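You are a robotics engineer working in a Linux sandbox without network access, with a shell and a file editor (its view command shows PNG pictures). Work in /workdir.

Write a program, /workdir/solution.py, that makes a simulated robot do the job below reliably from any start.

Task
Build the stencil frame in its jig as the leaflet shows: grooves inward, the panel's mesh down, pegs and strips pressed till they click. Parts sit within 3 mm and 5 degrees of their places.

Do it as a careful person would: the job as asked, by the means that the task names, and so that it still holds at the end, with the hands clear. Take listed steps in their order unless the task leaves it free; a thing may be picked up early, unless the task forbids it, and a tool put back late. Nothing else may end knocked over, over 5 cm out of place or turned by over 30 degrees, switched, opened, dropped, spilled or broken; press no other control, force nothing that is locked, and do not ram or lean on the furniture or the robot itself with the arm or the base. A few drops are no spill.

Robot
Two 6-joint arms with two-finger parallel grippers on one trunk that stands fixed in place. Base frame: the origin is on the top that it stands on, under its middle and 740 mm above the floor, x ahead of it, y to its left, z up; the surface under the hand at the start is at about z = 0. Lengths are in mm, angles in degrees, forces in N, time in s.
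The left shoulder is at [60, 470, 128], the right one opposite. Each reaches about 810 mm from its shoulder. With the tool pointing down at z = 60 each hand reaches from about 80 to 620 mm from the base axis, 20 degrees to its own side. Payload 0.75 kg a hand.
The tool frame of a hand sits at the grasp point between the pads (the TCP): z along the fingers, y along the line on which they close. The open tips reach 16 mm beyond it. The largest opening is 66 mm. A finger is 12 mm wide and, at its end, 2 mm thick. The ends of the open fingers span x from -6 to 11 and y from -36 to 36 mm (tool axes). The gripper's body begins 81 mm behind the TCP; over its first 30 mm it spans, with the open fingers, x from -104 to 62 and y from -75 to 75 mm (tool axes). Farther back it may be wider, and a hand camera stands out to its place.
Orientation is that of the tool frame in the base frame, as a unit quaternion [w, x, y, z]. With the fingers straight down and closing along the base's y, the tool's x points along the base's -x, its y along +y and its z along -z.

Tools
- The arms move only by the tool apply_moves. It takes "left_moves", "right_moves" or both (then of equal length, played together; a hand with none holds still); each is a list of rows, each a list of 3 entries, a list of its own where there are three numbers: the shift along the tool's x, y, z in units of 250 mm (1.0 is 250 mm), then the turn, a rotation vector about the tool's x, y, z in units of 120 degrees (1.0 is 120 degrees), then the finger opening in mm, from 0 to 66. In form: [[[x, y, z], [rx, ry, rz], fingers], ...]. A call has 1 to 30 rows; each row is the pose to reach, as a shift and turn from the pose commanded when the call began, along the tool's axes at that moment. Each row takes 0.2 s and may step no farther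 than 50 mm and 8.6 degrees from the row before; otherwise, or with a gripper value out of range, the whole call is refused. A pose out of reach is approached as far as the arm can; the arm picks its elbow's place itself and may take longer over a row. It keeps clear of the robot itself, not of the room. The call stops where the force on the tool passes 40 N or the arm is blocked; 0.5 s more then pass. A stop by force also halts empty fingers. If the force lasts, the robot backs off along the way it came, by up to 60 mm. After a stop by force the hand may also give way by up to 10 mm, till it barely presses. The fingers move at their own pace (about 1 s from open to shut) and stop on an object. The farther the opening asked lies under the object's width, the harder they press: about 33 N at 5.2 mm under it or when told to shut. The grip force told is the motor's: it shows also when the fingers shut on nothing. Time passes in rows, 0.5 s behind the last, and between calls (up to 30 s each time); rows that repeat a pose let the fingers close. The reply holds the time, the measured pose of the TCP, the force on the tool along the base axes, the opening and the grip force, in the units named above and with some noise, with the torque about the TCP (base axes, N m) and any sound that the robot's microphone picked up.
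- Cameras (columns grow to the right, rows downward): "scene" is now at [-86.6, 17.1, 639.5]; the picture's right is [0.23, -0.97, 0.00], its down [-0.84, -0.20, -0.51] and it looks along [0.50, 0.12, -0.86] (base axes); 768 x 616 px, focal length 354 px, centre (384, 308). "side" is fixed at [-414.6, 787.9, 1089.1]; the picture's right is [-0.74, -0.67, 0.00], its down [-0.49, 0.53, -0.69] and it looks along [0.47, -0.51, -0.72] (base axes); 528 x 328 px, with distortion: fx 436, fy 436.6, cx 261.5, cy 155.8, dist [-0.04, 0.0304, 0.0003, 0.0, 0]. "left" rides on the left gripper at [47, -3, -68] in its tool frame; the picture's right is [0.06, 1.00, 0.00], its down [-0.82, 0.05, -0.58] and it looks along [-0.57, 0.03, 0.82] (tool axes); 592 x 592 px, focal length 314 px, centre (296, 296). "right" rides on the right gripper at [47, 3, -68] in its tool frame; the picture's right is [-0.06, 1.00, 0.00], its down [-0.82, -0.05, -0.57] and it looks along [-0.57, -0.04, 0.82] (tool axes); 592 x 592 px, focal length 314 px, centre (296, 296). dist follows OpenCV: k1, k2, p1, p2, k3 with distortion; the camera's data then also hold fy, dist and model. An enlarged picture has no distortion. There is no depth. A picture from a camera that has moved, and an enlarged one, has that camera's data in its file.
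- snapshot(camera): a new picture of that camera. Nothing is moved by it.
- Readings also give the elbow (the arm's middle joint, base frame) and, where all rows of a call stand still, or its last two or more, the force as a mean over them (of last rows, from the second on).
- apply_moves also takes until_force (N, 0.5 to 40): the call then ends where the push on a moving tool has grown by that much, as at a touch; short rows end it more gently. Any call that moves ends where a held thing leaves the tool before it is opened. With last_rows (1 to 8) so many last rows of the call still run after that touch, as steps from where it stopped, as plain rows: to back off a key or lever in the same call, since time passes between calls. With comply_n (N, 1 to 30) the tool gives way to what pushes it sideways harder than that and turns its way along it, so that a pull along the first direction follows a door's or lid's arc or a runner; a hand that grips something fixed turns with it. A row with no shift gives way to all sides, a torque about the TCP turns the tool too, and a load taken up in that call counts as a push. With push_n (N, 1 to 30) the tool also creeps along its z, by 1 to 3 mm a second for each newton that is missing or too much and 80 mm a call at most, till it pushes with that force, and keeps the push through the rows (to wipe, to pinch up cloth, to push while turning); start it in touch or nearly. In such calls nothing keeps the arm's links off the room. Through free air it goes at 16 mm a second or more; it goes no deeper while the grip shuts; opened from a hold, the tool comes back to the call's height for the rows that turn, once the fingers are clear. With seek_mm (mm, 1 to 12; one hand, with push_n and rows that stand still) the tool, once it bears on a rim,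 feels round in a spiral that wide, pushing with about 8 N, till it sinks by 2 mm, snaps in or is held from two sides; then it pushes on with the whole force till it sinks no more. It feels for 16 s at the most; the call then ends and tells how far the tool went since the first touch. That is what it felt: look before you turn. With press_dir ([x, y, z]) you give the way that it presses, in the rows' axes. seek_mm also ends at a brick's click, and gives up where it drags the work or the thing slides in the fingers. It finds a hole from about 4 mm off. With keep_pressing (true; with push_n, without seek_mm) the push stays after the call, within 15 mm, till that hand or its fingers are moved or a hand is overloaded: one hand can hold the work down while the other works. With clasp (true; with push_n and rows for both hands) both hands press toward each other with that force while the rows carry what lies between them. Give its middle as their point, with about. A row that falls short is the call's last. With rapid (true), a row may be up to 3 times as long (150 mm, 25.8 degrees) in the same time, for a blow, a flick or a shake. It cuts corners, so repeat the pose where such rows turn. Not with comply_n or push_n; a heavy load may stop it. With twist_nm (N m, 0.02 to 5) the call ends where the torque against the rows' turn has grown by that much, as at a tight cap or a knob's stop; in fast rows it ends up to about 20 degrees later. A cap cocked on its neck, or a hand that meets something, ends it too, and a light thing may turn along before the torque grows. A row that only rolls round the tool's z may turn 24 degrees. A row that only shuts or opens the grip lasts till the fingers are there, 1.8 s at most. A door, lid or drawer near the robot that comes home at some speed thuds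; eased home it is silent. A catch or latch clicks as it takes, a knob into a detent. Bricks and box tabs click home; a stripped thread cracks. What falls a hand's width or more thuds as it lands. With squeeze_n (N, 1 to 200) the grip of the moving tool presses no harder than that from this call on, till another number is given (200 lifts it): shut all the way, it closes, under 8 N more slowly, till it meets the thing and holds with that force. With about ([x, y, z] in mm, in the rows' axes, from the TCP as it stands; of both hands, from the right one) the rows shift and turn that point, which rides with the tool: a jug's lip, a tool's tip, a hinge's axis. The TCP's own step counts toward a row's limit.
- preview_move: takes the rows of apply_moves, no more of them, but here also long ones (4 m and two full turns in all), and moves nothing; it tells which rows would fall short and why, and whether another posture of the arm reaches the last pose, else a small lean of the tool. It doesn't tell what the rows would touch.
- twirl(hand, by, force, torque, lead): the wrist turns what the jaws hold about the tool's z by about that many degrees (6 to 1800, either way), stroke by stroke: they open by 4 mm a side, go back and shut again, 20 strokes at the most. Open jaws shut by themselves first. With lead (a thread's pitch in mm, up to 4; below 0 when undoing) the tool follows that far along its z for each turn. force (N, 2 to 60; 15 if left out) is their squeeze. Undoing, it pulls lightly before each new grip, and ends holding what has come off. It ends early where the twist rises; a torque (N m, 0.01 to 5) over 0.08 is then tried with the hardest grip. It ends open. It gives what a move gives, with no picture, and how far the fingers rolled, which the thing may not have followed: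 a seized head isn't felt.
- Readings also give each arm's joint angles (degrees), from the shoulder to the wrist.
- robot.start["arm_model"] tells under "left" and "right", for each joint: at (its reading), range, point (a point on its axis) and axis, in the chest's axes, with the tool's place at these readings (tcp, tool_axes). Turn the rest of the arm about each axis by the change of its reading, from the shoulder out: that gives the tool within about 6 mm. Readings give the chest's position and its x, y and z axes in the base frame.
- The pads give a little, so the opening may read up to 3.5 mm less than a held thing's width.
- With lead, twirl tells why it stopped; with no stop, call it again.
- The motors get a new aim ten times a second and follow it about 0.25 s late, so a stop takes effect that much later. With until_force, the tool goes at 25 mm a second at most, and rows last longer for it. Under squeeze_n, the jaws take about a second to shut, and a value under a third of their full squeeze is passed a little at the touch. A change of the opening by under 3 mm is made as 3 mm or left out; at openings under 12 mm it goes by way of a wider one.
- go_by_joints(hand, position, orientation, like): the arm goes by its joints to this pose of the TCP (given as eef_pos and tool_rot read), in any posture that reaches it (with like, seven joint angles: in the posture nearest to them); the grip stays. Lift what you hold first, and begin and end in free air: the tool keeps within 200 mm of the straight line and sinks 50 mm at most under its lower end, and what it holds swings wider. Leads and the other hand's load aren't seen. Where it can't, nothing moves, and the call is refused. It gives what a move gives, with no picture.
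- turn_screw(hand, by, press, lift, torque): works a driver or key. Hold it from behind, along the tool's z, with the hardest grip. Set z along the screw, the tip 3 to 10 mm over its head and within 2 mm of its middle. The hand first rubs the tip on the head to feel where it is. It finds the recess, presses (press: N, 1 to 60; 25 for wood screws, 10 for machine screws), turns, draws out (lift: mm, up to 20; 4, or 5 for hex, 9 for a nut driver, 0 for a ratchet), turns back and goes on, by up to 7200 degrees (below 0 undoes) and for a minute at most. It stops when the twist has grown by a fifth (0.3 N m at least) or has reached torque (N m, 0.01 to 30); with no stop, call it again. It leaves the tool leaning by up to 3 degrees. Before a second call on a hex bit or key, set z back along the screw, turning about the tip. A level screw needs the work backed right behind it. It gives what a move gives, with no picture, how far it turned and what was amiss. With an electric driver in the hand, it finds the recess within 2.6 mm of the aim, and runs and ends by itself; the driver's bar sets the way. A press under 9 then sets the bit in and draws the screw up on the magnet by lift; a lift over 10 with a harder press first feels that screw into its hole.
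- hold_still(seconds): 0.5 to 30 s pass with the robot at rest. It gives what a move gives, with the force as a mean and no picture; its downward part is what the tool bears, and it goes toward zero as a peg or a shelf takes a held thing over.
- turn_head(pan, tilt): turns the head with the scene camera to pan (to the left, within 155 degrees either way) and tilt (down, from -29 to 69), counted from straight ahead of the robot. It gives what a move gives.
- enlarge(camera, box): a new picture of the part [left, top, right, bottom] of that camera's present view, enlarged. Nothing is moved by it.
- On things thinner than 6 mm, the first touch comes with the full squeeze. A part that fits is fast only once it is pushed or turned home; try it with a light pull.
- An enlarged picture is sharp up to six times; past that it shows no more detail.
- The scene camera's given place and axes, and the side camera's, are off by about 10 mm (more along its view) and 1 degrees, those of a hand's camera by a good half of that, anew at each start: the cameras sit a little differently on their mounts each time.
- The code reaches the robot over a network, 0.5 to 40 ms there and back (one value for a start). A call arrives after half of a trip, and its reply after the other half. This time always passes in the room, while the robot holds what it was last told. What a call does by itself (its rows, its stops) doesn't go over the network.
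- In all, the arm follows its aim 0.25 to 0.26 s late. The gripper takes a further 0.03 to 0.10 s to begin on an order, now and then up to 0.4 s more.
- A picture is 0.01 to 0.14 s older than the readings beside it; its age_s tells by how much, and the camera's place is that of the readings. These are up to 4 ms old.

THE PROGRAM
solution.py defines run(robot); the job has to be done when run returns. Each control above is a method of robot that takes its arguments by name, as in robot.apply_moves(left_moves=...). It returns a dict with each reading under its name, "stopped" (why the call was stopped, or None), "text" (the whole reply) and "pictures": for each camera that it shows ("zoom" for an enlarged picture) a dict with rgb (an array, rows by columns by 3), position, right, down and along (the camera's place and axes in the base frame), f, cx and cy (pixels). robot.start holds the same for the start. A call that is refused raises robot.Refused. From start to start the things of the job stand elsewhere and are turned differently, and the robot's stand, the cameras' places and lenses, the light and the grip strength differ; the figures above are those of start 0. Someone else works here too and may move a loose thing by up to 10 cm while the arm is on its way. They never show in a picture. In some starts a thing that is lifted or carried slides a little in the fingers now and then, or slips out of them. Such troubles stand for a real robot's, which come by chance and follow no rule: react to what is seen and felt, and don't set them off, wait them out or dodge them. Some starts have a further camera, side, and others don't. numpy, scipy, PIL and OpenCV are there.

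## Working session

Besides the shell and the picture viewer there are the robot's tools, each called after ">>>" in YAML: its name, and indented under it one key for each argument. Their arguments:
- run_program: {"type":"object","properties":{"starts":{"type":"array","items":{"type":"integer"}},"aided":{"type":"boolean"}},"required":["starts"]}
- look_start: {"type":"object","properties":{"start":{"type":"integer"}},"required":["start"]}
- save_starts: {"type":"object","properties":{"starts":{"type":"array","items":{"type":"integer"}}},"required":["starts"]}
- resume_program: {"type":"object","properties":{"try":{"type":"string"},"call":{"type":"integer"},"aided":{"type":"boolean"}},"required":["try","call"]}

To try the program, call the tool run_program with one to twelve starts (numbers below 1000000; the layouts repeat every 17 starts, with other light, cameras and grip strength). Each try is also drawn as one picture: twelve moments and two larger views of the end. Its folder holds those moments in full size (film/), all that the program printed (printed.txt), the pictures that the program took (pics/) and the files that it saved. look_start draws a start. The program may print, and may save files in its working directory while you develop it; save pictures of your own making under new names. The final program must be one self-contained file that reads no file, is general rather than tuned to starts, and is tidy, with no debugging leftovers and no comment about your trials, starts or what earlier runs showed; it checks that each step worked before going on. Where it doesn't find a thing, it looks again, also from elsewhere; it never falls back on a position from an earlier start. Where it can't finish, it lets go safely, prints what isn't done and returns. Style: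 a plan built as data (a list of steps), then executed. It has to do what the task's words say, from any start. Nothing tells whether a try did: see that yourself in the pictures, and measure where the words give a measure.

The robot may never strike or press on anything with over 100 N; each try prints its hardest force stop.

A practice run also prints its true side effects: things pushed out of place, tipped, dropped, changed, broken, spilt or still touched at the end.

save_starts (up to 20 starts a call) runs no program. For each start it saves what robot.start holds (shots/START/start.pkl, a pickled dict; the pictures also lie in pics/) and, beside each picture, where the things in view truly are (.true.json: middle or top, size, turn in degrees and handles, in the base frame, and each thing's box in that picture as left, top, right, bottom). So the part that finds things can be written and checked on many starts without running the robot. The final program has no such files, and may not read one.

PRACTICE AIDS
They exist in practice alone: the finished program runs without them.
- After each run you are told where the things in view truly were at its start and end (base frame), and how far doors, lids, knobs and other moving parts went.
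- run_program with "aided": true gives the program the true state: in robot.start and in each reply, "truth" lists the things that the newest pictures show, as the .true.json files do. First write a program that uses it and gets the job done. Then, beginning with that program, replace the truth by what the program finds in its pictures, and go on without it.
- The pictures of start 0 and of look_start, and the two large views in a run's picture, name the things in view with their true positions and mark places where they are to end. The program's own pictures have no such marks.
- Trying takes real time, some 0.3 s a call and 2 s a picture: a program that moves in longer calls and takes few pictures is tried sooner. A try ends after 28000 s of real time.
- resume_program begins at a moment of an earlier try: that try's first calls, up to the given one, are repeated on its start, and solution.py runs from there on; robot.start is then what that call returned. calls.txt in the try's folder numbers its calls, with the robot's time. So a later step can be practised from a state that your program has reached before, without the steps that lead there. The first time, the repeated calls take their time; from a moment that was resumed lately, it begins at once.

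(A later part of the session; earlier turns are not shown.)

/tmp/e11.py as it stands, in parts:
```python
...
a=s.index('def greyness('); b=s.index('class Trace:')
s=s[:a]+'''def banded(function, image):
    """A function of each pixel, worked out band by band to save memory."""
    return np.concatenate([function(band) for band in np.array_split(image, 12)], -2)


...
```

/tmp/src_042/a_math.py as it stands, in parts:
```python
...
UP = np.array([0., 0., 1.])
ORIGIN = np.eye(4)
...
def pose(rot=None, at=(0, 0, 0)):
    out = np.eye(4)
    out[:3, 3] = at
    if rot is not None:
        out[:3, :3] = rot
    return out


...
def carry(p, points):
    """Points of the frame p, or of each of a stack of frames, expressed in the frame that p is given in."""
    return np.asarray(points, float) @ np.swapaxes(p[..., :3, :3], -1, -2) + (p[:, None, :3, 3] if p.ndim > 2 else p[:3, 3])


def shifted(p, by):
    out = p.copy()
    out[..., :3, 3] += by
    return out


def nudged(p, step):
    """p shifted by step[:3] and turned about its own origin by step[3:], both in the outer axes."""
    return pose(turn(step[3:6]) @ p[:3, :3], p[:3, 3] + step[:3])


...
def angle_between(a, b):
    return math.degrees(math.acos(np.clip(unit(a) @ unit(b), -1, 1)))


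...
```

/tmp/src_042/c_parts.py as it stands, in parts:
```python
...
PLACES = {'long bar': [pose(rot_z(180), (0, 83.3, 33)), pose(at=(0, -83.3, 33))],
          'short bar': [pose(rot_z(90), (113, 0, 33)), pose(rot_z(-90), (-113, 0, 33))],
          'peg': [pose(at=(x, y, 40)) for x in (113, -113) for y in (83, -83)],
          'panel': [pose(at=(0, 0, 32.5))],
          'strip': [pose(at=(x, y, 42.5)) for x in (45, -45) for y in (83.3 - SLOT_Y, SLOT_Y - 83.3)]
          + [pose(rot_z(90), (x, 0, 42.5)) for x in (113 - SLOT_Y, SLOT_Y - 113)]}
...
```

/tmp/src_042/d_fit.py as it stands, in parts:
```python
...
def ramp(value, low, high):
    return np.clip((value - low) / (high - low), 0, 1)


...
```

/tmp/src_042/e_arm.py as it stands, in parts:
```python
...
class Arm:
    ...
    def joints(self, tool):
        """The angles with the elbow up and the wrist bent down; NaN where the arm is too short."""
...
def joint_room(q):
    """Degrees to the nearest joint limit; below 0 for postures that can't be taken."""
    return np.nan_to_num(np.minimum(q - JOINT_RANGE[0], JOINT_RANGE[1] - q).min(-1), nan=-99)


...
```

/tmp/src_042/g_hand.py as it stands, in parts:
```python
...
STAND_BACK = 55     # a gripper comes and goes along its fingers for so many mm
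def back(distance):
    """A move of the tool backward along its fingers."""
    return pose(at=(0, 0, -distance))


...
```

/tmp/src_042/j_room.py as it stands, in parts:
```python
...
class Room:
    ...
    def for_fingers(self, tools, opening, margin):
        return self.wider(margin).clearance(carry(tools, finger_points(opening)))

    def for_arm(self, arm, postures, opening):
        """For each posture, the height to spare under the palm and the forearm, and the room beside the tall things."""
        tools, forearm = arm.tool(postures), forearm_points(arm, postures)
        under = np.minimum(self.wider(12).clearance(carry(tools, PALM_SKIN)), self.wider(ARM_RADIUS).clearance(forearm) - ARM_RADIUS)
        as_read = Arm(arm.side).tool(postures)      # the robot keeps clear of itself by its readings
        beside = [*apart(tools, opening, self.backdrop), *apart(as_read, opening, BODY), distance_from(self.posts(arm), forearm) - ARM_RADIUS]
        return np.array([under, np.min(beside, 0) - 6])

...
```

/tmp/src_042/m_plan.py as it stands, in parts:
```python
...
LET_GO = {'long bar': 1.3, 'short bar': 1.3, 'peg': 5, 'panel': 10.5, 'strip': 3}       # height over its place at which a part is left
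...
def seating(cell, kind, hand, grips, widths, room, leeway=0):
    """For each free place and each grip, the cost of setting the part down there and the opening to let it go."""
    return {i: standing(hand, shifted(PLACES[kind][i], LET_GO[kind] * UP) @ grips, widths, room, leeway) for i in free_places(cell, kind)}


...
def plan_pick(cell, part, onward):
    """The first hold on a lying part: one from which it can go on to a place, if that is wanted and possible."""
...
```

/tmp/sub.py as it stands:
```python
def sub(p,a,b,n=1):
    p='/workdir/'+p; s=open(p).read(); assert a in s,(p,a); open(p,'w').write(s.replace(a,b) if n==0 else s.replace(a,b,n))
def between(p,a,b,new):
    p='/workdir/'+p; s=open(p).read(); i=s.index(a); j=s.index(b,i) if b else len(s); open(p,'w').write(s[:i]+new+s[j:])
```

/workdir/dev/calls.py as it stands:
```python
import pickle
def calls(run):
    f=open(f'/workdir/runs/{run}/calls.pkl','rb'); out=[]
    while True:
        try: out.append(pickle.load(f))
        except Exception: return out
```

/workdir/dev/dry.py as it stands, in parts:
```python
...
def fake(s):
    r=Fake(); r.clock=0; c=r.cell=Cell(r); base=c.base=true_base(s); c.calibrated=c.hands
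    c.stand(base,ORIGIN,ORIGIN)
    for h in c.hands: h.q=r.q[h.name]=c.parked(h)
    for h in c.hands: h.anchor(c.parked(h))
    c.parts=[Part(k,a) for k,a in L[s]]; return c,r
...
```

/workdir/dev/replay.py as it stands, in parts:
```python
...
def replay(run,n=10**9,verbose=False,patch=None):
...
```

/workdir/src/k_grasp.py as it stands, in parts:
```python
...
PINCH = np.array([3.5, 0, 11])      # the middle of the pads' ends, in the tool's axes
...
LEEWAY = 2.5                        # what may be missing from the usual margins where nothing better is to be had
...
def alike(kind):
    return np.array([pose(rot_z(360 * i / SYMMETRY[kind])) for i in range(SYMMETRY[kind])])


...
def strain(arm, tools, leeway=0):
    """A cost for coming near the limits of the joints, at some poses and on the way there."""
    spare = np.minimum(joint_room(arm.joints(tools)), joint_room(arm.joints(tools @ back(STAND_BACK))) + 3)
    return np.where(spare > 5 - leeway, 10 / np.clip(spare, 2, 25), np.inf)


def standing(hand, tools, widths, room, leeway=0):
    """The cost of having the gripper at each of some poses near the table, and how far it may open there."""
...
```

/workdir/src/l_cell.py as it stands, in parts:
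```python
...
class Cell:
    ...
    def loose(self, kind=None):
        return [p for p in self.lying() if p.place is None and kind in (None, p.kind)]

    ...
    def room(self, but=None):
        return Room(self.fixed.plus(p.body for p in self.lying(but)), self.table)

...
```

View /tmp/a.png

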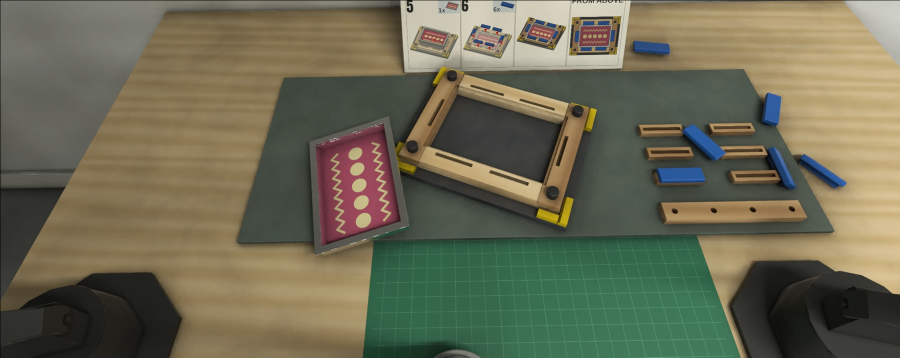

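```bash
cd /workdir && sed -n 291,316p runs/042_start203/out.txt | cut -c1-210; echo; for f in runs/0[34]*_start*/out.txt; do sed -n '/STEP seat panel/,/STEP seat strip 1/p' $f | grep -E "  plan" | head -1 | sed "s|^|$(echo $f | cut -d/ -f2) |" ; done | awk '{split($1,a,"start"); print a[2]%17, $0}' | sort -n | cut -c1-120 | grep -E "^(6|15|16|5|13) |inf"
```

```text
STEP seat panel 1 588 955.8 456
  pick panel [-371.13   97.66   18.54] tilt 0.16 cost 4.75 [('left', 10.5, 24.5, 15)]
    lying panel [-0.95 -0.39  0.34  0.08 -0.23  0.  ] 0.89 #56@591
    reach 0.45 [-0.17  0.04 -0.45 -0.43  0.04  0.24]
    close 10.5 10.1 33.4
    fit [-0.86  0.19 -2.21 -2.83 -0.1  -0.37] [(149, 0.89)] cam 0.0 rest 0 0.0 #57@596
  plan left inf 6.71 0 [('left', 10.1, 16), ('right', 10.5, 0)]
    fit [ 0.35 -0.2   0.01 -0.82 -0.11 -0.4 ] [(150, 0.84), (220, 0.82)] cam 0.22 rest 0 0.0 #58@601
    reach 0.79 [ 0.25 -0.7  -0.79  0.15  0.12 -0.16]
    close 10.5 10.1 32.9
    fit [ 0.13 -0.55 -1.47  4.36 -0.54 -0.59] [(185, 0.24), (220, 0.27)] cam 0.54 rest 0 0.0 #59@609
    fit [-4.42  0.75 -2.86 -0.34  0.64 -2.2 ] [(178, 0.42), (220, 0.23)] cam 1.27 rest 0 0.0 #60@609
    fit [ 3.31  0.09 -5.32  0.77 -0.91 -2.44] [(192, 0.33), (220, 0.26)] cam 0.38 rest 0 0.0 #61@609
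    fit [-3.09  0.4  -1.45  2.59  2.48 -1.6 ] [(180, 0.43), (220, 0.36)] cam 1.33 rest 0 0.0 #62@609
    fit [ 2.86  0.64  2.51  0.37 -0.98 -2.  ] [(193, 0.28), (219, 0.22)] cam 0.74 rest 0 0.0 #63@609
    fit [-0.06 -0.01 -0.9   2.21  3.58 -1.31] [(167, 0.88), (220, 0.88)] cam 0.12 rest 0 0.0 #64@609
  plan right 5.41 -2.59 0 [('right', 10.1, 18)]
    helper 159.01
    fit [ 0.17 -0.14  0.33  0.29  1.87 -0.01] [(169, 0.89), (220, 0.86)] cam 0.6 rest 554 0.88 #65@617
    bars []
    hover 0.92 [0.13 0.41 0.28 0.51 0.39 0.32]
    enter -3.19 [ 0.31  0.3  12.31  0.17  0.21  0.1 ] [0.25 0.33]
    fit [ 0.03 -0.04  0.05  1.69  3.05 -0.42] [(168, 0.89), (220, 0.88)] cam 0.64 rest 508 0.87 #66@623
    level 6.06
    fit [ 0.1  -0.01 -0.13  1.4   2.37 -0.87] [(169, 0.9), (220, 0.87)] cam 0.94 rest 563 0.92 #67@626
    bars []

5 033_start158   plan left 3.02 -4.98 0 [('left', 10.1, 2)]
5 038_start175   plan left 2.3 -5.7 0 [('left', 10.1, 2)]
6 033_start159   plan left 4.47 -3.53 0 [('left', 10.2, 16)]
6 034_start159   plan left 2.8 -5.2 0 [('left', 10.2, 16)]
6 038_start176   plan left 3.32 -4.68 0 [('left', 10.1, 15)]
6 042_start193   plan left 3.86 -4.14 0 [('left', 10.3, 16)]
13 030_start149   plan left 2.03 -5.97 0 [('left', 10.0, 2)]
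13 039_start183   plan left 2.93 -5.07 0 [('left', 10.1, 3)]
13 042_start200   plan left 1.84 -6.16 0 [('left', 10.1, 2)]
15 030_start151   plan left 1.94 -6.06 0 [('left', 10.2, 6)]
15 038_start168   plan left 4.32 -3.68 0 [('left', 10.0, 6)]
15 042_start202   plan left 5.03 -2.97 0 [('left', 10.1, 5)]
16 030_start152   plan left 3.55 -4.45 0 [('left', 10.0, 16)]
16 042_start203   plan left inf 6.71 0 [('left', 10.1, 16), ('right', 10.5, 0)]
```

```bash
cd /workdir && export OMP_NUM_THREADS=1 && cat dev/replay.py | head -50
```

```text
"""replay(run, n): runs the try's solution.py on the recorded replies till call n (or the end); gives its globals and frames."""
import sys,glob,os,json,pickle,cv2,numpy as np; sys.path.insert(0,'/workdir/dev')
from calls import calls
class Halt(BaseException): pass
def replay(run,n=10**9,verbose=False,patch=None):
    C=calls(run); files=[f for f in sorted(glob.glob(f'/workdir/runs/{run}/pics/*.png'),key=lambda f:int(os.path.basename(f).split('_')[0])) if int(os.path.basename(f).split('_')[0])>0]
    src=open(f'/workdir/runs/{run}/solution.py').read().replace('run = _wrap(run)','')
    G={'__name__':'sol'}; exec(compile(src,f'/workdir/runs/{run}/solution.py','exec'),G)
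    G['say']=(lambda *a:print(*[round(float(x),2) if isinstance(x,(float,np.floating)) else x for x in a])) if verbose else lambda *a:None
    G['show']=lambda *a:''; G['keep']=lambda *a:''
    if patch: patch(G)
    class R:
        Refused=RuntimeError; start=C[0][2]; i=0; n=0; k=0; clock=0
        def __getattr__(s,name):
            def call(**kw):
                if s.n>=n or s.i+1>=len(C): raise Halt
                s.i+=1; nm,kw0,rep=C[s.i]
                if nm!=name: print('DIVERGED at',s.i,nm,name); raise Halt
                if isinstance(rep,str): raise RuntimeError(rep)
                s.n+=1
                for cam,p in rep['pictures'].items():
                    while not files[s.k].endswith(f'_{cam}.png'): s.k+=1
                    p['rgb']=cv2.imread(files[s.k])[...,::-1].copy(); p['file']=files[s.k]; s.k+=1
                return rep
            return call
    F={}
    try: G['run'](R())
    except BaseException as e:
        if not isinstance(e,Halt): print('raised',repr(e))
        tb=e.__traceback__
        while tb: F[tb.tb_frame.f_code.co_name]=tb.tb_frame.f_locals; tb=tb.tb_next
    return G,F
```

```bash
cd /workdir && export OMP_NUM_THREADS=1 && cat > /tmp/r.py <<'E'
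import sys; sys.path.insert(0,'/workdir/dev')
from replay import *
np.set_printoptions(precision=2,suppress=True,linewidth=170)
G,F=replay('042_start203',596)
globals().update({k:v for k,v in G.items() if k[0]!='_'})
print(F.keys())
cell=F['run']['cell']; hand=cell.hands[0]; room=cell.room()
print('grip',carry(hand.grip,PINCH),hand.grip[:3,:3])
for t in alike('panel'):
    tools=(shifted(PLACES['panel'][0],LET_GO['panel']*UP)@t@hand.grip)[None]
    q=hand.arm.joints(tools)
    print('at',tools[0,:3,3],'q',q,joint_room(q),joint_room(hand.arm.joints(tools@back(STAND_BACK))),joint_room(hand.arm.joints(shifted(tools,35*UP))))
    print(' fingers',room.for_fingers(tools,hand.width,1),room.for_fingers(tools,hand.width+7,1),'arm',room.for_arm(hand.arm,q,hand.width+14).ravel(),room.for_arm(hand.arm,hand.arm.joints(tools@back(STAND_BACK)),hand.width+14).ravel())
E
timeout 550 python3 /tmp/r.py 2>&1 | tail -20
```

```text
  y = np.clip(points[..., 1] - self.CORNER[1], 0, self.CELLS[1] - 1).astype(np.intp)
seat peg 4: the fingers missed a peg
seat peg 4: the fingers missed a peg
seat peg 4: a peg cannot be brought to its place
dict_keys(['replay', 'run', 'execute', 'fit_part', 'bring', 'hand_over', 'travel', 'follow', 'send', 'call'])
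grip [-1.3  63.96  4.66] [[-0.96 -0.01 -0.27]
 [ 0.01  1.   -0.05]
 [ 0.27 -0.05 -0.96]]
at [ 5.   64.48 57.32] q [[-58.62    nan    nan    nan    nan    nan]] [-99.] [-99.] [-99.]
Traceback (most recent call last):
  File "/tmp/r.py", line 13, in <module>
    print(' fingers',room.for_fingers(tools,hand.width,1),room.for_fingers(tools,hand.width+7,1),'arm',room.for_arm(hand.arm,q,hand.width+14).ravel(),room.for_arm(hand.arm,hand.arm.joints(tools@back(STAND_BACK)),hand.width+14).ravel())
                                                                                                       ~~~~~~~~~~~~^^^^^^^^^^^^^^^^^^^^^^^^^^
  File "/workdir/runs/042_start203/solution.py", line 1384, in for_arm
    under = np.minimum(self.wider(12).clearance(carry(tools, PALM_SKIN)), self.wider(ARM_RADIUS).clearance(forearm) - ARM_RADIUS)
                       ~~~~~~~~~~~~~~~~~~~~~~~~^^^^^^^^^^^^^^^^^^^^^^^^^
  File "/workdir/runs/042_start203/solution.py", line 728, in clearance
    return (points[..., 2] - self.height[x, y]).min(-1)
                             ~~~~~~~~~~~^^^^^^
IndexError: index -9223372036854775808 is out of bounds for axis 0 with size 1800
```

```bash
cd /workdir && cat src/e_arm.py | sed -n 1,80p
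```

```text
# ---------------------------------------------------------------- arm kinematics

SHOULDER = np.array([60, 470, 128.])        # of the left arm; the right one is its mirror image
UPPER_ARM, UPPER_BEND = math.hypot(59.55, 300), math.degrees(math.atan2(59.55, 300))
FOREARM, HAND_LENGTH = 300.0, 199.74
JOINT_RANGE = np.array([[-120, -70, 20, -165, 14, -170], [120, 66, 168, 165, 121, 170.]])
CAMERA_MOUNT = {1: pose(turn((-28.08, -26.45, 83.6)), (45.7, -4.3, -68.65)),
                -1: pose(turn((-26.87, -28.56, 90.22)), (46.88, 3.48, -68.25))}
ERROR_SIZE = np.r_[0.5, 0.5, 0.6, 1.5, 1.5, 1.5,        # joint zeros
                   14, 14, 2, 0.2, 0.2, 1.0,            # place of the arm's foot beside the jig
                   1.5, 0.8, 1.2,                       # link lengths
                   0.4, 0.4, 0.4, 0.25, 0.25, 0.25,     # fingers on the wrist
                   4, 4, 4, 0.7, 0.7, 0.7]              # camera on the hand


def rotations(axis, angles):
    """A stack of rotations about one coordinate axis."""
    c, s = np.cos(np.radians(angles)), np.sin(np.radians(angles))
    out = np.zeros(np.shape(angles) + (3, 3))
    i, j = (axis + 1) % 3, (axis + 2) % 3
    out[..., axis, axis], out[..., i, i], out[..., j, j], out[..., i, j], out[..., j, i] = 1, c, c, -s, s
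    return out


class Arm:
    """Joint angles to tool poses and back, for stacks of them, with the given errors of build."""

    def __init__(self, side, base=ORIGIN, errors=0 * ERROR_SIZE):
        self.side, self.base, self.errors = side, base, errors
        self.zeros = errors[:6]
        self.foot = nudged(base @ pose(at=SHOULDER * (1, side, 1)), errors[6:12])
        self.stand_off, self.upper, self.fore = errors[12:15] + (0, UPPER_ARM, FOREARM)
        self.tip = nudged(pose(at=(0, 0, HAND_LENGTH)), errors[15:21])
        self.mount = nudged(CAMERA_MOUNT[side], errors[21:])

    def chain(self, q):
        """Elbow, wrist and tool pose."""
        q = np.asarray(q, float) + self.zeros
        waist = rotations(2, q[..., 0])
        elbow = waist[..., 0] * self.stand_off + (waist @ rotations(1, q[..., 1] + UPPER_BEND))[..., 2] * self.upper
        fore = waist @ rotations(1, q[..., 1] + q[..., 2])
        wrist = np.zeros(q.shape[:-1] + (4, 4))
        wrist[..., :3, :3] = fore @ rotations(2, q[..., 3]) @ rotations(1, q[..., 4]) @ rotations(2, q[..., 5])
        wrist[..., :3, 3], wrist[..., 3, 3] = elbow + fore[..., 2] * self.fore, 1
        wrist = self.foot @ wrist
        return carry(self.foot, elbow), wrist[..., :3, 3], wrist @ self.tip

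    def tool(self, q):
        return self.chain(q)[2]

    def joints(self, tool):
        """The angles with the elbow up and the wrist bent down; NaN where the arm is too short."""
        wrist = inverse(self.foot) @ tool @ inverse(self.tip)
        x, y, z = np.moveaxis(wrist[..., :3, 3], -1, 0)
        out = np.hypot(x, y) - self.stand_off
        cosine = (out ** 2 + z ** 2 - self.upper ** 2 - self.fore ** 2) / (2 * self.upper * self.fore)
        bend = np.arccos(np.where(np.abs(cosine) < 1, cosine, np.nan))
        lift = np.arctan2(out, z) - np.arctan2(self.fore * np.sin(bend), self.upper + self.fore * cosine)
        waist, lift, bend = np.degrees(np.arctan2(y, x)), np.degrees(lift), np.degrees(bend)
        w = rotations(1, -lift - bend) @ rotations(2, -waist) @ wrist[..., :3, :3]
        hand = np.degrees([np.arctan2(w[..., 1, 2], w[..., 0, 2]), np.arccos(np.clip(w[..., 2, 2], -1, 1)),
                           np.arctan2(w[..., 2, 1], -w[..., 2, 0])])
        return np.stack([waist, lift - UPPER_BEND, bend + UPPER_BEND, *hand], -1) - self.zeros

    def slopes(self, q, point=(0, 0, 0)):
        """How a point of the tool shifts and turns for a degree of each joint."""
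        tools = self.tool(q + np.vstack([np.zeros(6), 0.01 * np.eye(6)])) @ pose(at=point)
        return gap(tools[0], tools[1:]).T / 0.01

    def weight_on_joints(self, q):
        """The torque of gravity on each joint, in N m."""
        elbow, wrist, tool = self.chain(q[..., None, :] + np.vstack([np.zeros(6), 0.01 * np.eye(6)]))
        energy = 7.9 * elbow[..., 2] + 7.9 * wrist[..., 2] + 3.5 * tool[..., 2, 3]
        return (energy[..., :1] - energy[..., 1:]) / 1000 / math.radians(0.01)


def joint_room(q):
    """Degrees to the nearest joint limit; below 0 for postures that can't be taken."""
    return np.nan_to_num(np.minimum(q - JOINT_RANGE[0], JOINT_RANGE[1] - q).min(-1), nan=-99)
```

```bash
cd /workdir && export OMP_NUM_THREADS=1 && grep -n "def ramp" -A4 src/a_math.py && python3 - <<'E'
import sys; sys.path.insert(0,'dev')
from sub import *
between('src/k_grasp.py','def strain(','def standing(','''def strain(arm, tools, leeway=0):
    """A cost for coming near the limits of the joints or to full stretch, at some poses and on the way there."""
    postures = arm.joints(tools)
    spare = np.minimum(joint_room(postures), joint_room(arm.joints(tools @ back(STAND_BACK))) + 3)
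    return np.where(spare > 5 - leeway, 10 / np.clip(spare, 2, 25) + 3 * ramp(postures[..., 2], 42, 30), np.inf)


''')
E
cat > dev/panelplan.py <<'E'
import sys; sys.argv.append('-f'); sys.path.insert(0,'/workdir/dev')
from dry import *
for s in [int(a) for a in sys.argv[1:] if a[0]!='-']:
    c,r=fake(s%17); rng=np.random.default_rng(s)
    for kind in ('long bar','short bar','peg'):
        for i,p in enumerate([p for p in c.parts if p.kind==kind]): p.place,p.pose,p.home=i,PLACES[kind][i],kind=='peg'
    p=c.loose('panel')[0]
    if s>16: p.pose=nudged(p.pose,np.r_[rng.uniform(-15,15,2),0,0,0,rng.uniform(-25,25)])
    h=plan_pick(c,p,True); hand=h.hand; room=c.room(p); T=alike('panel')
    cost=seating(c,'panel',hand,T@h.grip,np.full(2,10.1),room,LEEWAY)[0][0]
    q=hand.arm.joints(shifted(PLACES['panel'][0],10.5*UP)@T[cost.argmin()]@h.grip)
    bad=0
    for k in range(60):
        g=h.grip@pose(at=PINCH)@nudged(ORIGIN,rng.normal(0,1,6)*(1.5,0,1.5,2.5,2.5,.5))@pose(at=-PINCH)
        bad+=not np.isfinite(seating(c,'panel',hand,T@g,np.full(2,10.1),room,LEEWAY)[0][0].min())
    print(s,s%17,hand.name,carry(h.grip,PINCH),round(angle_between(h.grip[:3,2],-UP)),cost,q,'bad',bad,flush=True)
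E
timeout 550 python3 dev/panelplan.py $(seq 0 16) 23 32 33 40 49 50 2>&1 | tail -30
```

```text
0 0 left [ 0.   64.25  7.  ] 0 [1.66 1.65] [-58.01  26.02  85.64   0.    68.34  31.99] bad 0
1 1 left [ 0.   64.25  7.  ] 0 [1.66 1.65] [-58.01  26.02  85.64   0.    68.34  31.99] bad 0
2 2 left [ 0.   64.25  7.  ] 0 [1.66 1.65] [-58.01  26.02  85.64   0.    68.34  31.99] bad 1
3 3 left [ 0.   64.25  7.  ] 0 [ inf 1.77] [ -60.62   33.06   73.63    0.     73.3  -150.62] bad 0
4 4 left [ 0.   64.25  7.  ] 0 [ inf 1.77] [ -60.62   33.06   73.63    0.     73.3  -150.62] bad 1
5 5 left [ 0.   64.25  7.  ] 0 [1.65 1.65] [-38.1   28.16  82.05   0.    69.79  51.9 ] bad 0
6 6 left [-94.25   0.     7.  ] 15 [2.89  inf] [-62.43  47.37  48.92  13.62  77.   -64.73] bad 5
7 7 left [ -0.   -64.25   7.  ] 0 [1.65 1.66] [-58.01  26.02  85.64   0.    68.34  31.99] bad 0
8 8 left [ 0.   64.25  7.  ] 0 [1.66 1.65] [-58.01  26.02  85.64   0.    68.34  31.99] bad 0
9 9 left [ 0.   64.25  7.  ] 0 [1.66 1.65] [-58.01  26.02  85.64   0.    68.34  31.99] bad 0
10 10 left [ 0.   64.25  7.  ] 0 [1.66 1.65] [-58.01  26.02  85.64   0.    68.34  31.99] bad 0
11 11 left [ -0.   -64.25   7.  ] 0 [1.65 1.66] [-58.01  26.02  85.64   0.    68.34  31.99] bad 0
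12 12 left [ 0.   64.25  7.  ] 0 [1.66 1.65] [-58.01  26.02  85.64   0.    68.34  31.99] bad 0
13 13 left [ 0.   64.25  7.  ] 0 [1.65 1.65] [-38.1   28.16  82.05   0.    69.79  51.9 ] bad 1
14 14 left [ 0.   64.25  7.  ] 0 [ inf 1.72] [-63.53  44.83  52.46   0.    82.71  26.47] bad 4
15 15 left [94.25  0.    7.  ] 15 [ inf 2.89] [-62.43  47.37  48.92  13.62  77.   -64.73] bad 4
16 16 left [-94.25   0.     7.  ] 15 [2.87  inf] [-63.05  46.52  50.87  13.75  76.08 114.39] bad 5
23 6 left [-94.25   0.     7.  ] 15 [2.89  inf] [-62.43  47.37  48.92  13.62  77.   -64.73] bad 2
32 15 left [94.25  0.    7.  ] 15 [ inf 2.87] [-63.05  46.52  50.87  13.75  76.08 114.39] bad 3
33 16 left [-94.25   0.     7.  ] 15 [2.87  inf] [-63.05  46.52  50.87  13.75  76.08 114.39] bad 3
40 6 left [-94.25   0.     7.  ] 15 [2.87  inf] [-63.05  46.52  50.87  13.75  76.08 114.39] bad 5
49 15 left [94.25  0.    7.  ] 15 [ inf 2.87] [-63.05  46.52  50.87  13.75  76.08 114.39] bad 6
50 16 left [-94.25   0.     7.  ] 15 [2.87  inf] [-63.05  46.52  50.87  13.75  76.08 114.39] bad 2
```

```bash
cd /workdir && export OMP_NUM_THREADS=1; grep -n "def ramp" -A3 src/*.py; python3 - <<'E'
import sys; sys.path.insert(0,'dev')
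from sub import *
between('src/k_grasp.py','def strain(','def standing(','''def strain(arm, tools, leeway=0):
    """A cost for coming near the limits of the joints or to full stretch, at some poses and on the way there."""
    postures = arm.joints(tools)
    spare = np.minimum(joint_room(postures), joint_room(arm.joints(tools @ back(STAND_BACK))) + 3)
    return np.where(spare > 5 - leeway, 10 / np.clip(spare, 2, 25) + 3 * ramp(postures[..., 2], 42, 30), np.inf)


''')
sub('dev/panelplan.py',"""        bad+=not np.isfinite(seating(c,'panel',hand,T@g,np.full(2,10.1),room,LEEWAY)[0][0].min())
""","""        if not np.isfinite(seating(c,'panel',hand,T@g,np.full(2,10.1),room,LEEWAY)[0][0].min()):
            bad+=1; t=shifted(PLACES['panel'][0],10.5*UP)@T[cost.argmin()]@g; qq=hand.arm.joints(t[None])
            if '-w' in sys.argv: print('  ',qq,room.for_fingers(t,10.1,1),joint_room(hand.arm.joints(shifted(t,35*UP))),joint_room(hand.arm.joints(t@back(55))))
""")
E
timeout 550 python3 dev/panelplan.py -w 2 6 14 15 16 2>&1 | tail -30
```

```text
src/d_fit.py:77:def ramp(value, low, high):
src/d_fit.py-78-    return np.clip((value - low) / (high - low), 0, 1)
src/d_fit.py-79-
src/d_fit.py-80-
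   [[-58.69  22.77  91.8    1.49  59.62  29.86]] -1.9399140005875992 45.69673721063728 47.85474923957124
2 2 left [ 0.   64.25  7.  ] 0 [1.66 1.65] [-58.01  26.02  85.64   0.    68.34  31.99] bad 1
   [[-62.47  57.5   29.04  14.25  92.92 -61.83]] 3.8924897323126686 -99.0 -99.0
   [[-61.89  50.6   43.15  12.45  81.68 -63.09]] -1.9406690774159685 15.513077715003604 15.672818457232815
   [[-62.06  46.96  50.5   12.93  75.1  -64.11]] -3.629023439060674 19.897721330236607 22.341727244723486
   [[-62.07  44.94  54.03  12.65  71.93 -63.78]] -2.1118064475343132 22.125217431559264 24.981348964002365
   [[-63.79  43.47  57.63  17.89  68.95 -69.17]] -2.0410803551319248 23.885170688353156 26.944792266552184
6 6 left [-94.25   0.     7.  ] 15 [2.89  inf] [-62.43  47.37  48.92  13.62  77.   -64.73] bad 5
   [[-64.15  51.5   40.61   1.8   93.75  25.05]] -0.4342514811646083 13.205389859132993 -7.621793358062682
   [[-63.71  51.4   40.53   0.51  93.62  25.94]] 0.9200652033004104 13.02595759487481 -6.969048347590725
   [[-64.12  42.03  58.35   1.67  76.72  24.52]] -2.081163864626383 25.186636864957052 26.278972358242527
   [[-63.14  51.5   40.07  -1.27  93.48  26.72]] 2.4382642508769976 12.329544493536403 -99.0
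14 14 left [ 0.   64.25  7.  ] 0 [ inf 1.72] [-63.53  44.83  52.46   0.    82.71  26.47] bad 4
   [[-62.33  43.29  57.23  13.29  68.97 -65.8 ]] -1.8709669206966097 23.971754626285502 27.141835920139982
   [[-61.15  43.1   57.3   10.11  68.42 -63.91]] -2.0990257460162454 24.138879176957587 27.45870374826262
   [[-62.09  48.03  48.28  13.01  77.18 -64.42]] -2.7426938739701043 18.62734832162333 20.775646993755572
   [[-62.69  47.83  48.66  14.24  77.26 -65.2 ]] -1.8418999460163548 18.86396034333353 20.928876452945048
15 15 left [94.25  0.    7.  ] 15 [ inf 2.89] [-62.43  47.37  48.92  13.62  77.   -64.73] bad 4
   [[-61.78  54.27  35.38  10.21  89.15 117.52]] 1.6282582311168454 5.716865696406753 -4.810912653408511
   [[-62.73  54.48  35.16  13.22  89.32 116.31]] 3.0376791805316046 5.427354334386308 -5.927764856599222
   [[-63.04  41.22  61.94  15.38  64.32 112.88]] -1.7820252952176503 26.354535742765947 29.92805096735499
   [[-62.32  55.12  33.83  11.1   90.76 117.37]] 1.8724378609621368 3.0471765922107608 -99.0
   [[-63.75  43.31  58.26  16.49  68.69 111.54]] -2.997389332472082 24.11017846045121 27.11893055097397
16 16 left [-94.25   0.     7.  ] 15 [2.87  inf] [-63.05  46.52  50.87  13.75  76.08 114.39] bad 5
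```

```bash
cd /workdir && export OMP_NUM_THREADS=1; python3 - <<'E'
import sys; sys.path.insert(0,'dev')
from sub import *
between('src/k_grasp.py','def strain(','def standing(','''def strain(arm, tools, leeway=0):
    """A cost for coming near the limits of the joints or to full stretch, at some poses and on the way there."""
    there, before = arm.joints(tools), arm.joints(tools @ back(STAND_BACK))
    spare = np.minimum(joint_room(there), joint_room(before) + 3)
    stretch = ramp(np.minimum(there, before)[..., 2], 42, 26)
    return np.where(spare > 5 - leeway, 10 / np.clip(spare, 2, 25) + 3 * stretch, np.inf)


''')
E
timeout 550 python3 dev/panelplan.py -w 6 14 15 16 2>&1 | tail -30;  timeout 550 python3 dev/panelplan.py 23 32 33 31 48 50 2>&1 | tail -30
```

```text
   [[-62.47  57.5   29.04  14.25  92.92 -61.83]] 3.8924897323126686 -99.0 -99.0
   [[-61.89  50.6   43.15  12.45  81.68 -63.09]] -1.9406690774159685 15.513077715003604 15.672818457232815
   [[-62.06  46.96  50.5   12.93  75.1  -64.11]] -3.629023439060674 19.897721330236607 22.341727244723486
   [[-62.07  44.94  54.03  12.65  71.93 -63.78]] -2.1118064475343132 22.125217431559264 24.981348964002365
   [[-63.79  43.47  57.63  17.89  68.95 -69.17]] -2.0410803551319248 23.885170688353156 26.944792266552184
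6 6 left [-94.25   0.     7.  ] 15 [2.89  inf] [-62.43  47.37  48.92  13.62  77.   -64.73] bad 5
   [[-64.15  51.5   40.61   1.8   93.75  25.05]] -0.4342514811646083 13.205389859132993 -7.621793358062682
   [[-63.71  51.4   40.53   0.51  93.62  25.94]] 0.9200652033004104 13.02595759487481 -6.969048347590725
   [[-64.12  42.03  58.35   1.67  76.72  24.52]] -2.081163864626383 25.186636864957052 26.278972358242527
   [[-63.14  51.5   40.07  -1.27  93.48  26.72]] 2.4382642508769976 12.329544493536403 -99.0
14 14 left [ 0.   64.25  7.  ] 0 [ inf 1.72] [-63.53  44.83  52.46   0.    82.71  26.47] bad 4
   [[-62.33  43.29  57.23  13.29  68.97 -65.8 ]] -1.8709669206966097 23.971754626285502 27.141835920139982
   [[-61.15  43.1   57.3   10.11  68.42 -63.91]] -2.0990257460162454 24.138879176957587 27.45870374826262
   [[-62.09  48.03  48.28  13.01  77.18 -64.42]] -2.7426938739701043 18.62734832162333 20.775646993755572
   [[-62.69  47.83  48.66  14.24  77.26 -65.2 ]] -1.8418999460163548 18.86396034333353 20.928876452945048
15 15 left [94.25  0.    7.  ] 15 [ inf 2.89] [-62.43  47.37  48.92  13.62  77.   -64.73] bad 4
   [[-61.78  54.27  35.38  10.21  89.15 117.52]] 1.6282582311168454 5.716865696406753 -4.810912653408511
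   [[-62.73  54.48  35.16  13.22  89.32 116.31]] 3.0376791805316046 5.427354334386308 -5.927764856599222
   [[-63.04  41.22  61.94  15.38  64.32 112.88]] -1.7820252952176503 26.354535742765947 29.92805096735499
   [[-62.32  55.12  33.83  11.1   90.76 117.37]] 1.8724378609621368 3.0471765922107608 -99.0
   [[-63.75  43.31  58.26  16.49  68.69 111.54]] -2.997389332472082 24.11017846045121 27.11893055097397
16 16 left [-94.25   0.     7.  ] 15 [2.87  inf] [-63.05  46.52  50.87  13.75  76.08 114.39] bad 5
23 6 left [-94.25   0.     7.  ] 15 [2.89  inf] [-62.43  47.37  48.92  13.62  77.   -64.73] bad 2
32 15 left [94.25  0.    7.  ] 15 [ inf 2.87] [-63.05  46.52  50.87  13.75  76.08 114.39] bad 3
33 16 left [-94.25   0.     7.  ] 15 [2.87  inf] [-63.05  46.52  50.87  13.75  76.08 114.39] bad 3
31 14 left [ 0.   64.25  7.  ] 0 [ inf 1.72] [-63.53  44.83  52.46   0.    82.71  26.47] bad 1
48 14 left [ 0.   64.25  7.  ] 0 [ inf 1.72] [-63.53  44.83  52.46   0.    82.71  26.47] bad 2
50 16 left [-94.25   0.     7.  ] 15 [2.87  inf] [-63.05  46.52  50.87  13.75  76.08 114.39] bad 2
```

```bash
cd /workdir && export OMP_NUM_THREADS=1; (timeout 570 python3 dev/dry.py -f 0 1 2 3 4 5 6 7 8 2>&1 | head -30 > /tmp/d1.txt) & (timeout 570 python3 dev/dry.py -f 9 10 11 12 13 14 15 16 2>&1 | head -30 > /tmp/d2.txt); wait; cut -c1-200 /tmp/d1.txt /tmp/d2.txt
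```

```text
[] 0 calls 412 rows 3574 pics 116 cpu 35
[] 1 calls 411 rows 3537 pics 120 cpu 38
[] 2 calls 407 rows 3576 pics 116 cpu 37
[] 3 calls 387 rows 3310 pics 112 cpu 35
[] 4 calls 403 rows 3500 pics 116 cpu 36
[] 5 calls 367 rows 2976 pics 104 cpu 30
seat peg 4: a peg cannot be brought to its place
TROUBLE seat peg 4 a peg cannot be brought to its place 190 [('fit_part', 305), ('bring', 285)]
[] 6 calls 394 rows 3352 pics 111 cpu 40
[] 7 calls 397 rows 3364 pics 116 cpu 39
[] 8 calls 423 rows 3669 pics 120 cpu 39
[] 9 calls 391 rows 3366 pics 112 cpu 36
[] 10 calls 383 rows 3229 pics 113 cpu 36
[] 11 calls 391 rows 3313 pics 112 cpu 35
[] 12 calls 398 rows 3417 pics 116 cpu 35
[] 13 calls 415 rows 3477 pics 120 cpu 38
[] 14 calls 399 rows 3406 pics 116 cpu 37
[] 15 calls 377 rows 3140 pics 108 cpu 38
[] 16 calls 386 rows 3293 pics 112 cpu 43
```

```bash
cd /workdir && sed -n '/STEP seat panel/,/STEP seat strip 1/p' runs/042_start207/out.txt | grep -v "there \|bars \[\]" | cut -c1-190 | head -75
```

```text
STEP seat panel 1 457 765.3 504
  pick panel [-303.06  105.78   18.74] tilt 0.08 cost 3.14 [('left', 10.5, 24.5, 0)]
    lying panel [-0.7  -0.15  0.62  0.02 -0.1   0.01] 0.92 #42@460
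    reach 0.82 [-0.81 -0.11 -0.58 -0.01  0.07  0.1 ]
    close 10.5 10.3 33.0
    fit [-0.38  0.2  -0.44 -2.38  0.06 -0.02] [(163, 0.93)] cam 0.0 rest 0 0.0 #43@466
  plan left 3.48 -4.52 0 [('left', 10.3, 2)]
    helper 241.72
    fit [-0.03 -0.14  0.27 -0.44  0.04 -0.05] [(165, 0.89), (220, 0.78)] cam 2.4 rest 613 0.59 #44@473
    seek bar short bar 1 0.51 0.5 75.48 [-1.26  0.55 -0.12] [-1.58  0.35  0.09]
    seek bar short bar 0 0.55 0.55 168.0 [-1.89  1.29 -1.12] [-1.89  1.31 -1.12]
    hover 0.56 [-0.13  0.02  1.    0.14 -0.04  0.06]
    enter -4.23 [-0.1   0.39 11.27 -0.06  0.18 -0.25] [-0.14  0.42]
    fit [ 0.04  0.05 -0.36 -0.29  2.83 -0.  ] [(165, 0.97), (220, 0.82)] cam 2.16 rest 612 0.68 #45@479
    level 6.08
    fit [ 0.03 -0.06  0.28  0.12 -0.09 -0.03] [(165, 0.91), (220, 0.77)] cam 2.34 rest 597 0.63 #46@482
    seek bar short bar 0 0.54 0.56 117.6 [-0.03  0.   -0.  ] [-2.84  0.34 -1.62]
    hover 0.96 [-0.1   0.12 -1.72 -0.24 -0.17 -0.02]
    enter -3.59 [-0.24  0.07 11.91 -0.33  0.05  0.26] [-0.26  0.06]
    fit [ 0.1   0.12 -0.38 -0.36  3.47 -0.02] [(159, 0.97), (220, 0.75)] cam 2.22 rest 639 0.68 #47@487
    seek bar short bar 0 0.52 0.58 111.49 [ 0.07 -0.28  0.07] [-2.72 -0.03 -1.57]
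    level 5.93
    fit [-0.01 -0.05  0.27  0.22  0.12  0.04] [(158, 0.96), (220, 0.77)] cam 2.35 rest 666 0.62 #48@490
    seek bar short bar 1 0.61 0.63 87.43 [-2.77 -0.65 -0.79] [-3.16 -0.65 -1.11]
    seek bar short bar 0 0.51 0.51 164.95 [-0.01 -0.32  0.01] [-0.01 -0.32  0.01]
    hover 1.04 [-0.62 -0.04  0.32  0.46 -0.43 -0.15]
    enter -5.02 [-2.28 -0.65 10.48  0.18  0.27 -0.05] [-2.33 -0.57]
    fit [ 0.2   0.   -0.03 -0.3   3.28 -0.11] [(158, 0.89), (220, 0.79)] cam 2.47 rest 548 0.66 #49@497
    level 7.06
    fit [-0.05 -0.06  0.22  0.08 -0.03  0.03] [(158, 0.91), (220, 0.77)] cam 2.37 rest 615 0.61 #50@500
    seek bar short bar 0 0.53 0.57 143.56 [-0.05 -0.17 -0.08] [-2.96  0.21 -1.74]
    hover 0.56 [ 0.01 -0.33  0.05 -0.33 -0.1   0.14]
    enter -6.35 [-1.37  0.23  9.15 -0.35  0.53  0.27] [-1.48  0.22]
    fit [ 0.85 -0.05 -0.22 -0.13  2.19 -0.07] [(156, 0.72), (220, 0.3)] cam 0.73 rest 639 0.66 #51@507
    fit [ 0.14  0.1   0.02  0.15  4.29 -0.05] [(156, 0.98), (220, 0.78)] cam 0.63 rest 623 0.79 #52@507
    level 10.09
    fit [-0.01 -0.07  0.23  0.02  0.11 -0.06] [(156, 0.92), (220, 0.78)] cam 2.36 rest 647 0.63 #53@510
    seek bar short bar 0 0.5 0.57 135.93 [0.65 0.01 0.27] [-2.25  0.37 -1.4 ]
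    hover 0.86 [-0.2   0.09 -0.18  0.2   0.02 -0.3 ]
    enter -0.25 [ 1.29  0.71 15.25  0.2   0.09 -0.24] [1.27 0.8 ]
    fit [ 0.02  0.05 -0.27 -0.22  0.02  0.07] [(157, 0.87), (220, 0.77)] cam 2.43 rest 593 0.63 #54@515
    seek bar short bar 0 0.53 0.54 168.0 [ 0.69 -0.02  0.21] [ 0.69 -0.    0.22]
    hover 0.75 [-0.03  0.19 -0.35  0.31 -0.   -0.26]
    enter -2.13 [-0.26 -0.21 13.37  0.19  0.06 -0.28] [-0.3  -0.12]
    fit [ 0.03 -0.01  0.08 -0.26  1.28  0.03] [(158, 0.9), (220, 0.77)] cam 2.39 rest 618 0.62 #55@522
    seek bar short bar 0 0.52 0.56 143.56 [ 0.67 -0.16  0.19] [-2.2   0.13 -1.48]
    hover 1.37 [ 0.77 -0.28  1.12  0.47  0.07 -0.26]
    enter -1.2 [ 2.73  1.16 14.3   0.66  0.1  -0.34] [2.68 1.33]
    fit [-0.06  0.05 -0.22  0.09  1.04  0.17] [(159, 0.92), (220, 0.79)] cam 2.51 rest 651 0.65 #56@531
    seek bar short bar 0 0.54 0.53 114.55 [ 0.71 -0.05  0.25] [-2.01  0.19 -1.34]
    hover 0.98 [-0.57 -0.05 -1.77  0.24  0.53  0.05]
    enter -3.32 [-0.62  0.27 12.18  0.19  0.9   0.15] [-0.8   0.35]
    fit [ 0.08 -0.03  0.13 -0.33  3.47 -0.02] [(157, 0.98), (220, 0.78)] cam 2.48 rest 649 0.66 #57@537
    level 9.67
    fit [ 0.04 -0.07  0.27  0.07 -0.09 -0.06] [(157, 0.87), (220, 0.78)] cam 2.27 rest 628 0.63 #58@540
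    seek bar short bar 0 0.52 0.55 128.29 [-0.04  0.07 -0.01] [-2.86  0.4  -1.63]
    hover 0.89 [ 0.53  0.04  0.48 -0.1  -0.15  0.03]
    enter -0.81 [ 1.65 -0.13 14.69  0.02  0.02 -0.07] [ 1.63 -0.07]
    fit [ 0.04  0.   -0.2  -0.23  0.06  0.07] [(157, 0.94), (220, 0.79)] cam 2.5 rest 582 0.66 #59@545
    hover 0.69 [-0.21 -0.36  0.57  0.07  0.3   0.08]
    enter -1.14 [-0.45 -0.68 14.36  0.01  0.4  -0.06] [-0.55 -0.62]
    fit [ 0.1  -0.01  0.35  0.08  1.05 -0.01] [(158, 0.92), (220, 0.8)] cam 2.4 rest 614 0.63 #60@553
    seek bar short bar 0 0.51 0.56 128.29 [-0.09  0.01 -0.04] [-2.89  0.34 -1.64]
    hover 1.06 [ 0.08 -0.63  0.39 -0.07  0.04 -0.22]
    enter -1.99 [ 0.22 -0.75 13.51 -0.13  0.31 -0.24] [ 0.13 -0.7 ]
TROUBLE seat panel 1 a panel will not go in 557 [('fit_part', 2722), ('bring', 2699), ('seat', 2658)]
    fit [ 0.04  0.05 -0.64 -0.25  0.75  0.1 ] [(156, 0.95)] cam 0.9 rest 71 0.92 #61@561
  set down panel [-284.9    21.69   20.5 ] [ 0. -0.  1.]
    slid 1 0.85 [-0.02 -0.19 -0.02]
    slid 1 0.89 [ 0.11 -0.02 -0.  ]
  survey 8 [('panel', [-285, 20, 19], 0.86), ('strip', [355, -28, 20], 0.95), ('strip', [235, -75, 20], 0.94), ('strip', [278, 205, 9], 0.84), ('strip', [388, -213, 8], 0.81), ('strip', [265
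STEP seat panel 1 574 906.0 621
  pick panel [-284.57   19.92   19.15] tilt 0.35 cost 3.05 [('left', 10.5, 24.5, 0)]
    lying panel [-0.13  0.11 -0.05  0.29 -0.18 -0.19] 0.96 #62@576
    reach 0.96 [-0.14 -0.95 -0.79  0.04  0.05  0.06]
```

```bash
cd /workdir && export OMP_NUM_THREADS=1 && sed -n '/STEP seat panel 1 574/,/STEP seat strip 1/p' runs/042_start207/out.txt | grep -v "there \|bars \[\]" | cut -c1-190 | head -20; grep -n "def show" -A14 exp/log.py; ls runs/042_start207 | grep -E "(^|[^0-9])0*(44|52)[^0-9]" | head
```

```text
STEP seat panel 1 574 906.0 621
  pick panel [-284.57   19.92   19.15] tilt 0.35 cost 3.05 [('left', 10.5, 24.5, 0)]
    lying panel [-0.13  0.11 -0.05  0.29 -0.18 -0.19] 0.96 #62@576
    reach 0.96 [-0.14 -0.95 -0.79  0.04  0.05  0.06]
    close 10.5 10.3 33.2
    fit [-0.19  0.04 -0.58  2.4  -0.51  0.05] [(170, 0.96)] cam 0.0 rest 0 0.0 #63@581
  plan left 3.75 -4.25 0 [('left', 10.3, 2)]
    helper 240.47
    fit [-0.01 -0.03  0.06  0.35  0.03 -0.02] [(171, 0.93), (220, 0.68)] cam 0.23 rest 511 0.78 #64@586
    seek bar short bar 1 0.17 0.19 24.78 [ 0.01 -0.51 -0.17] [-10.58  -0.66  -0.31]
    hover 0.69 [ 0.06  0.04 -1.25 -0.21  0.02 -0.09]
    enter -6.25 [-0.32  0.52  9.25 -0.15  0.36 -0.29] [-0.38  0.51]
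    fit [-0.07  0.01  0.07  0.07  0.11 -0.02] [(171, 0.9), (220, 0.63)] cam 0.27 rest 518 0.79 #65@594
    level 3.13
    lay 0.64 [ 0.12  0.15  1.28 -0.04 -0.08  0.13] 11.26
    fit [-0.53  0.43  0.76  0.67  0.12  0.1 ] [(220, 0.83), (220, 0.65)] cam 0.8 rest 886 0.76 #66@599
    seated 0.98 1.79 [ 0.53 -0.43  0.76 -0.67 -0.12  0.1 ]
STEP seat strip 1 599 942.1 621
35:def show(traces):
36-    _SHOWN[0] += 1; ims = []
37-    for v in dict.fromkeys(t.view for t in traces):
38-        im = (255 * (v.rgb / 255.) ** .7).astype(np.uint8)
39-        for t in traces:
40-            if t.count and t.view is v:
41-                for p, q in zip(t.pixel, t.match(np.zeros(t.count), .3)[2]): cv2.circle(im, tuple((p * 16).round().astype(int).tolist()), 14, (0, 255, 0) if q > .3 else (255, 0, 0), -1, cv2.LINE_AA, 4)
42-        ims.append(cv2.resize(im, (592 * im.shape[1] // im.shape[0], 592)))
43-    cv2.imwrite(f'fit{_SHOWN[0]:03d}.jpg', np.hstack(ims)[..., ::-1])
44-    return f'#{_SHOWN[0]}@{ROBOT[0].n}'
45-def blame(e):
46-    return [(f.name, f.lineno) for f in _traceback.extract_tb(e.__traceback__)[1:]] if isinstance(e, Trouble) else _traceback.format_exc()
47-run = _wrap(run)
fit044.jpg
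fit052.jpg
```

```bash
cd /workdir && python3 -c "
import cv2,numpy as np
a=cv2.imread('runs/042_start207/fit044.jpg');b=cv2.imread('runs/042_start207/fit052.jpg')
cv2.imwrite('/tmp/a.png',cv2.resize(np.vstack([a,b]),None,fx=1.3,fy=1.3,interpolation=cv2.INTER_CUBIC))"
```

```text
(no output)
```

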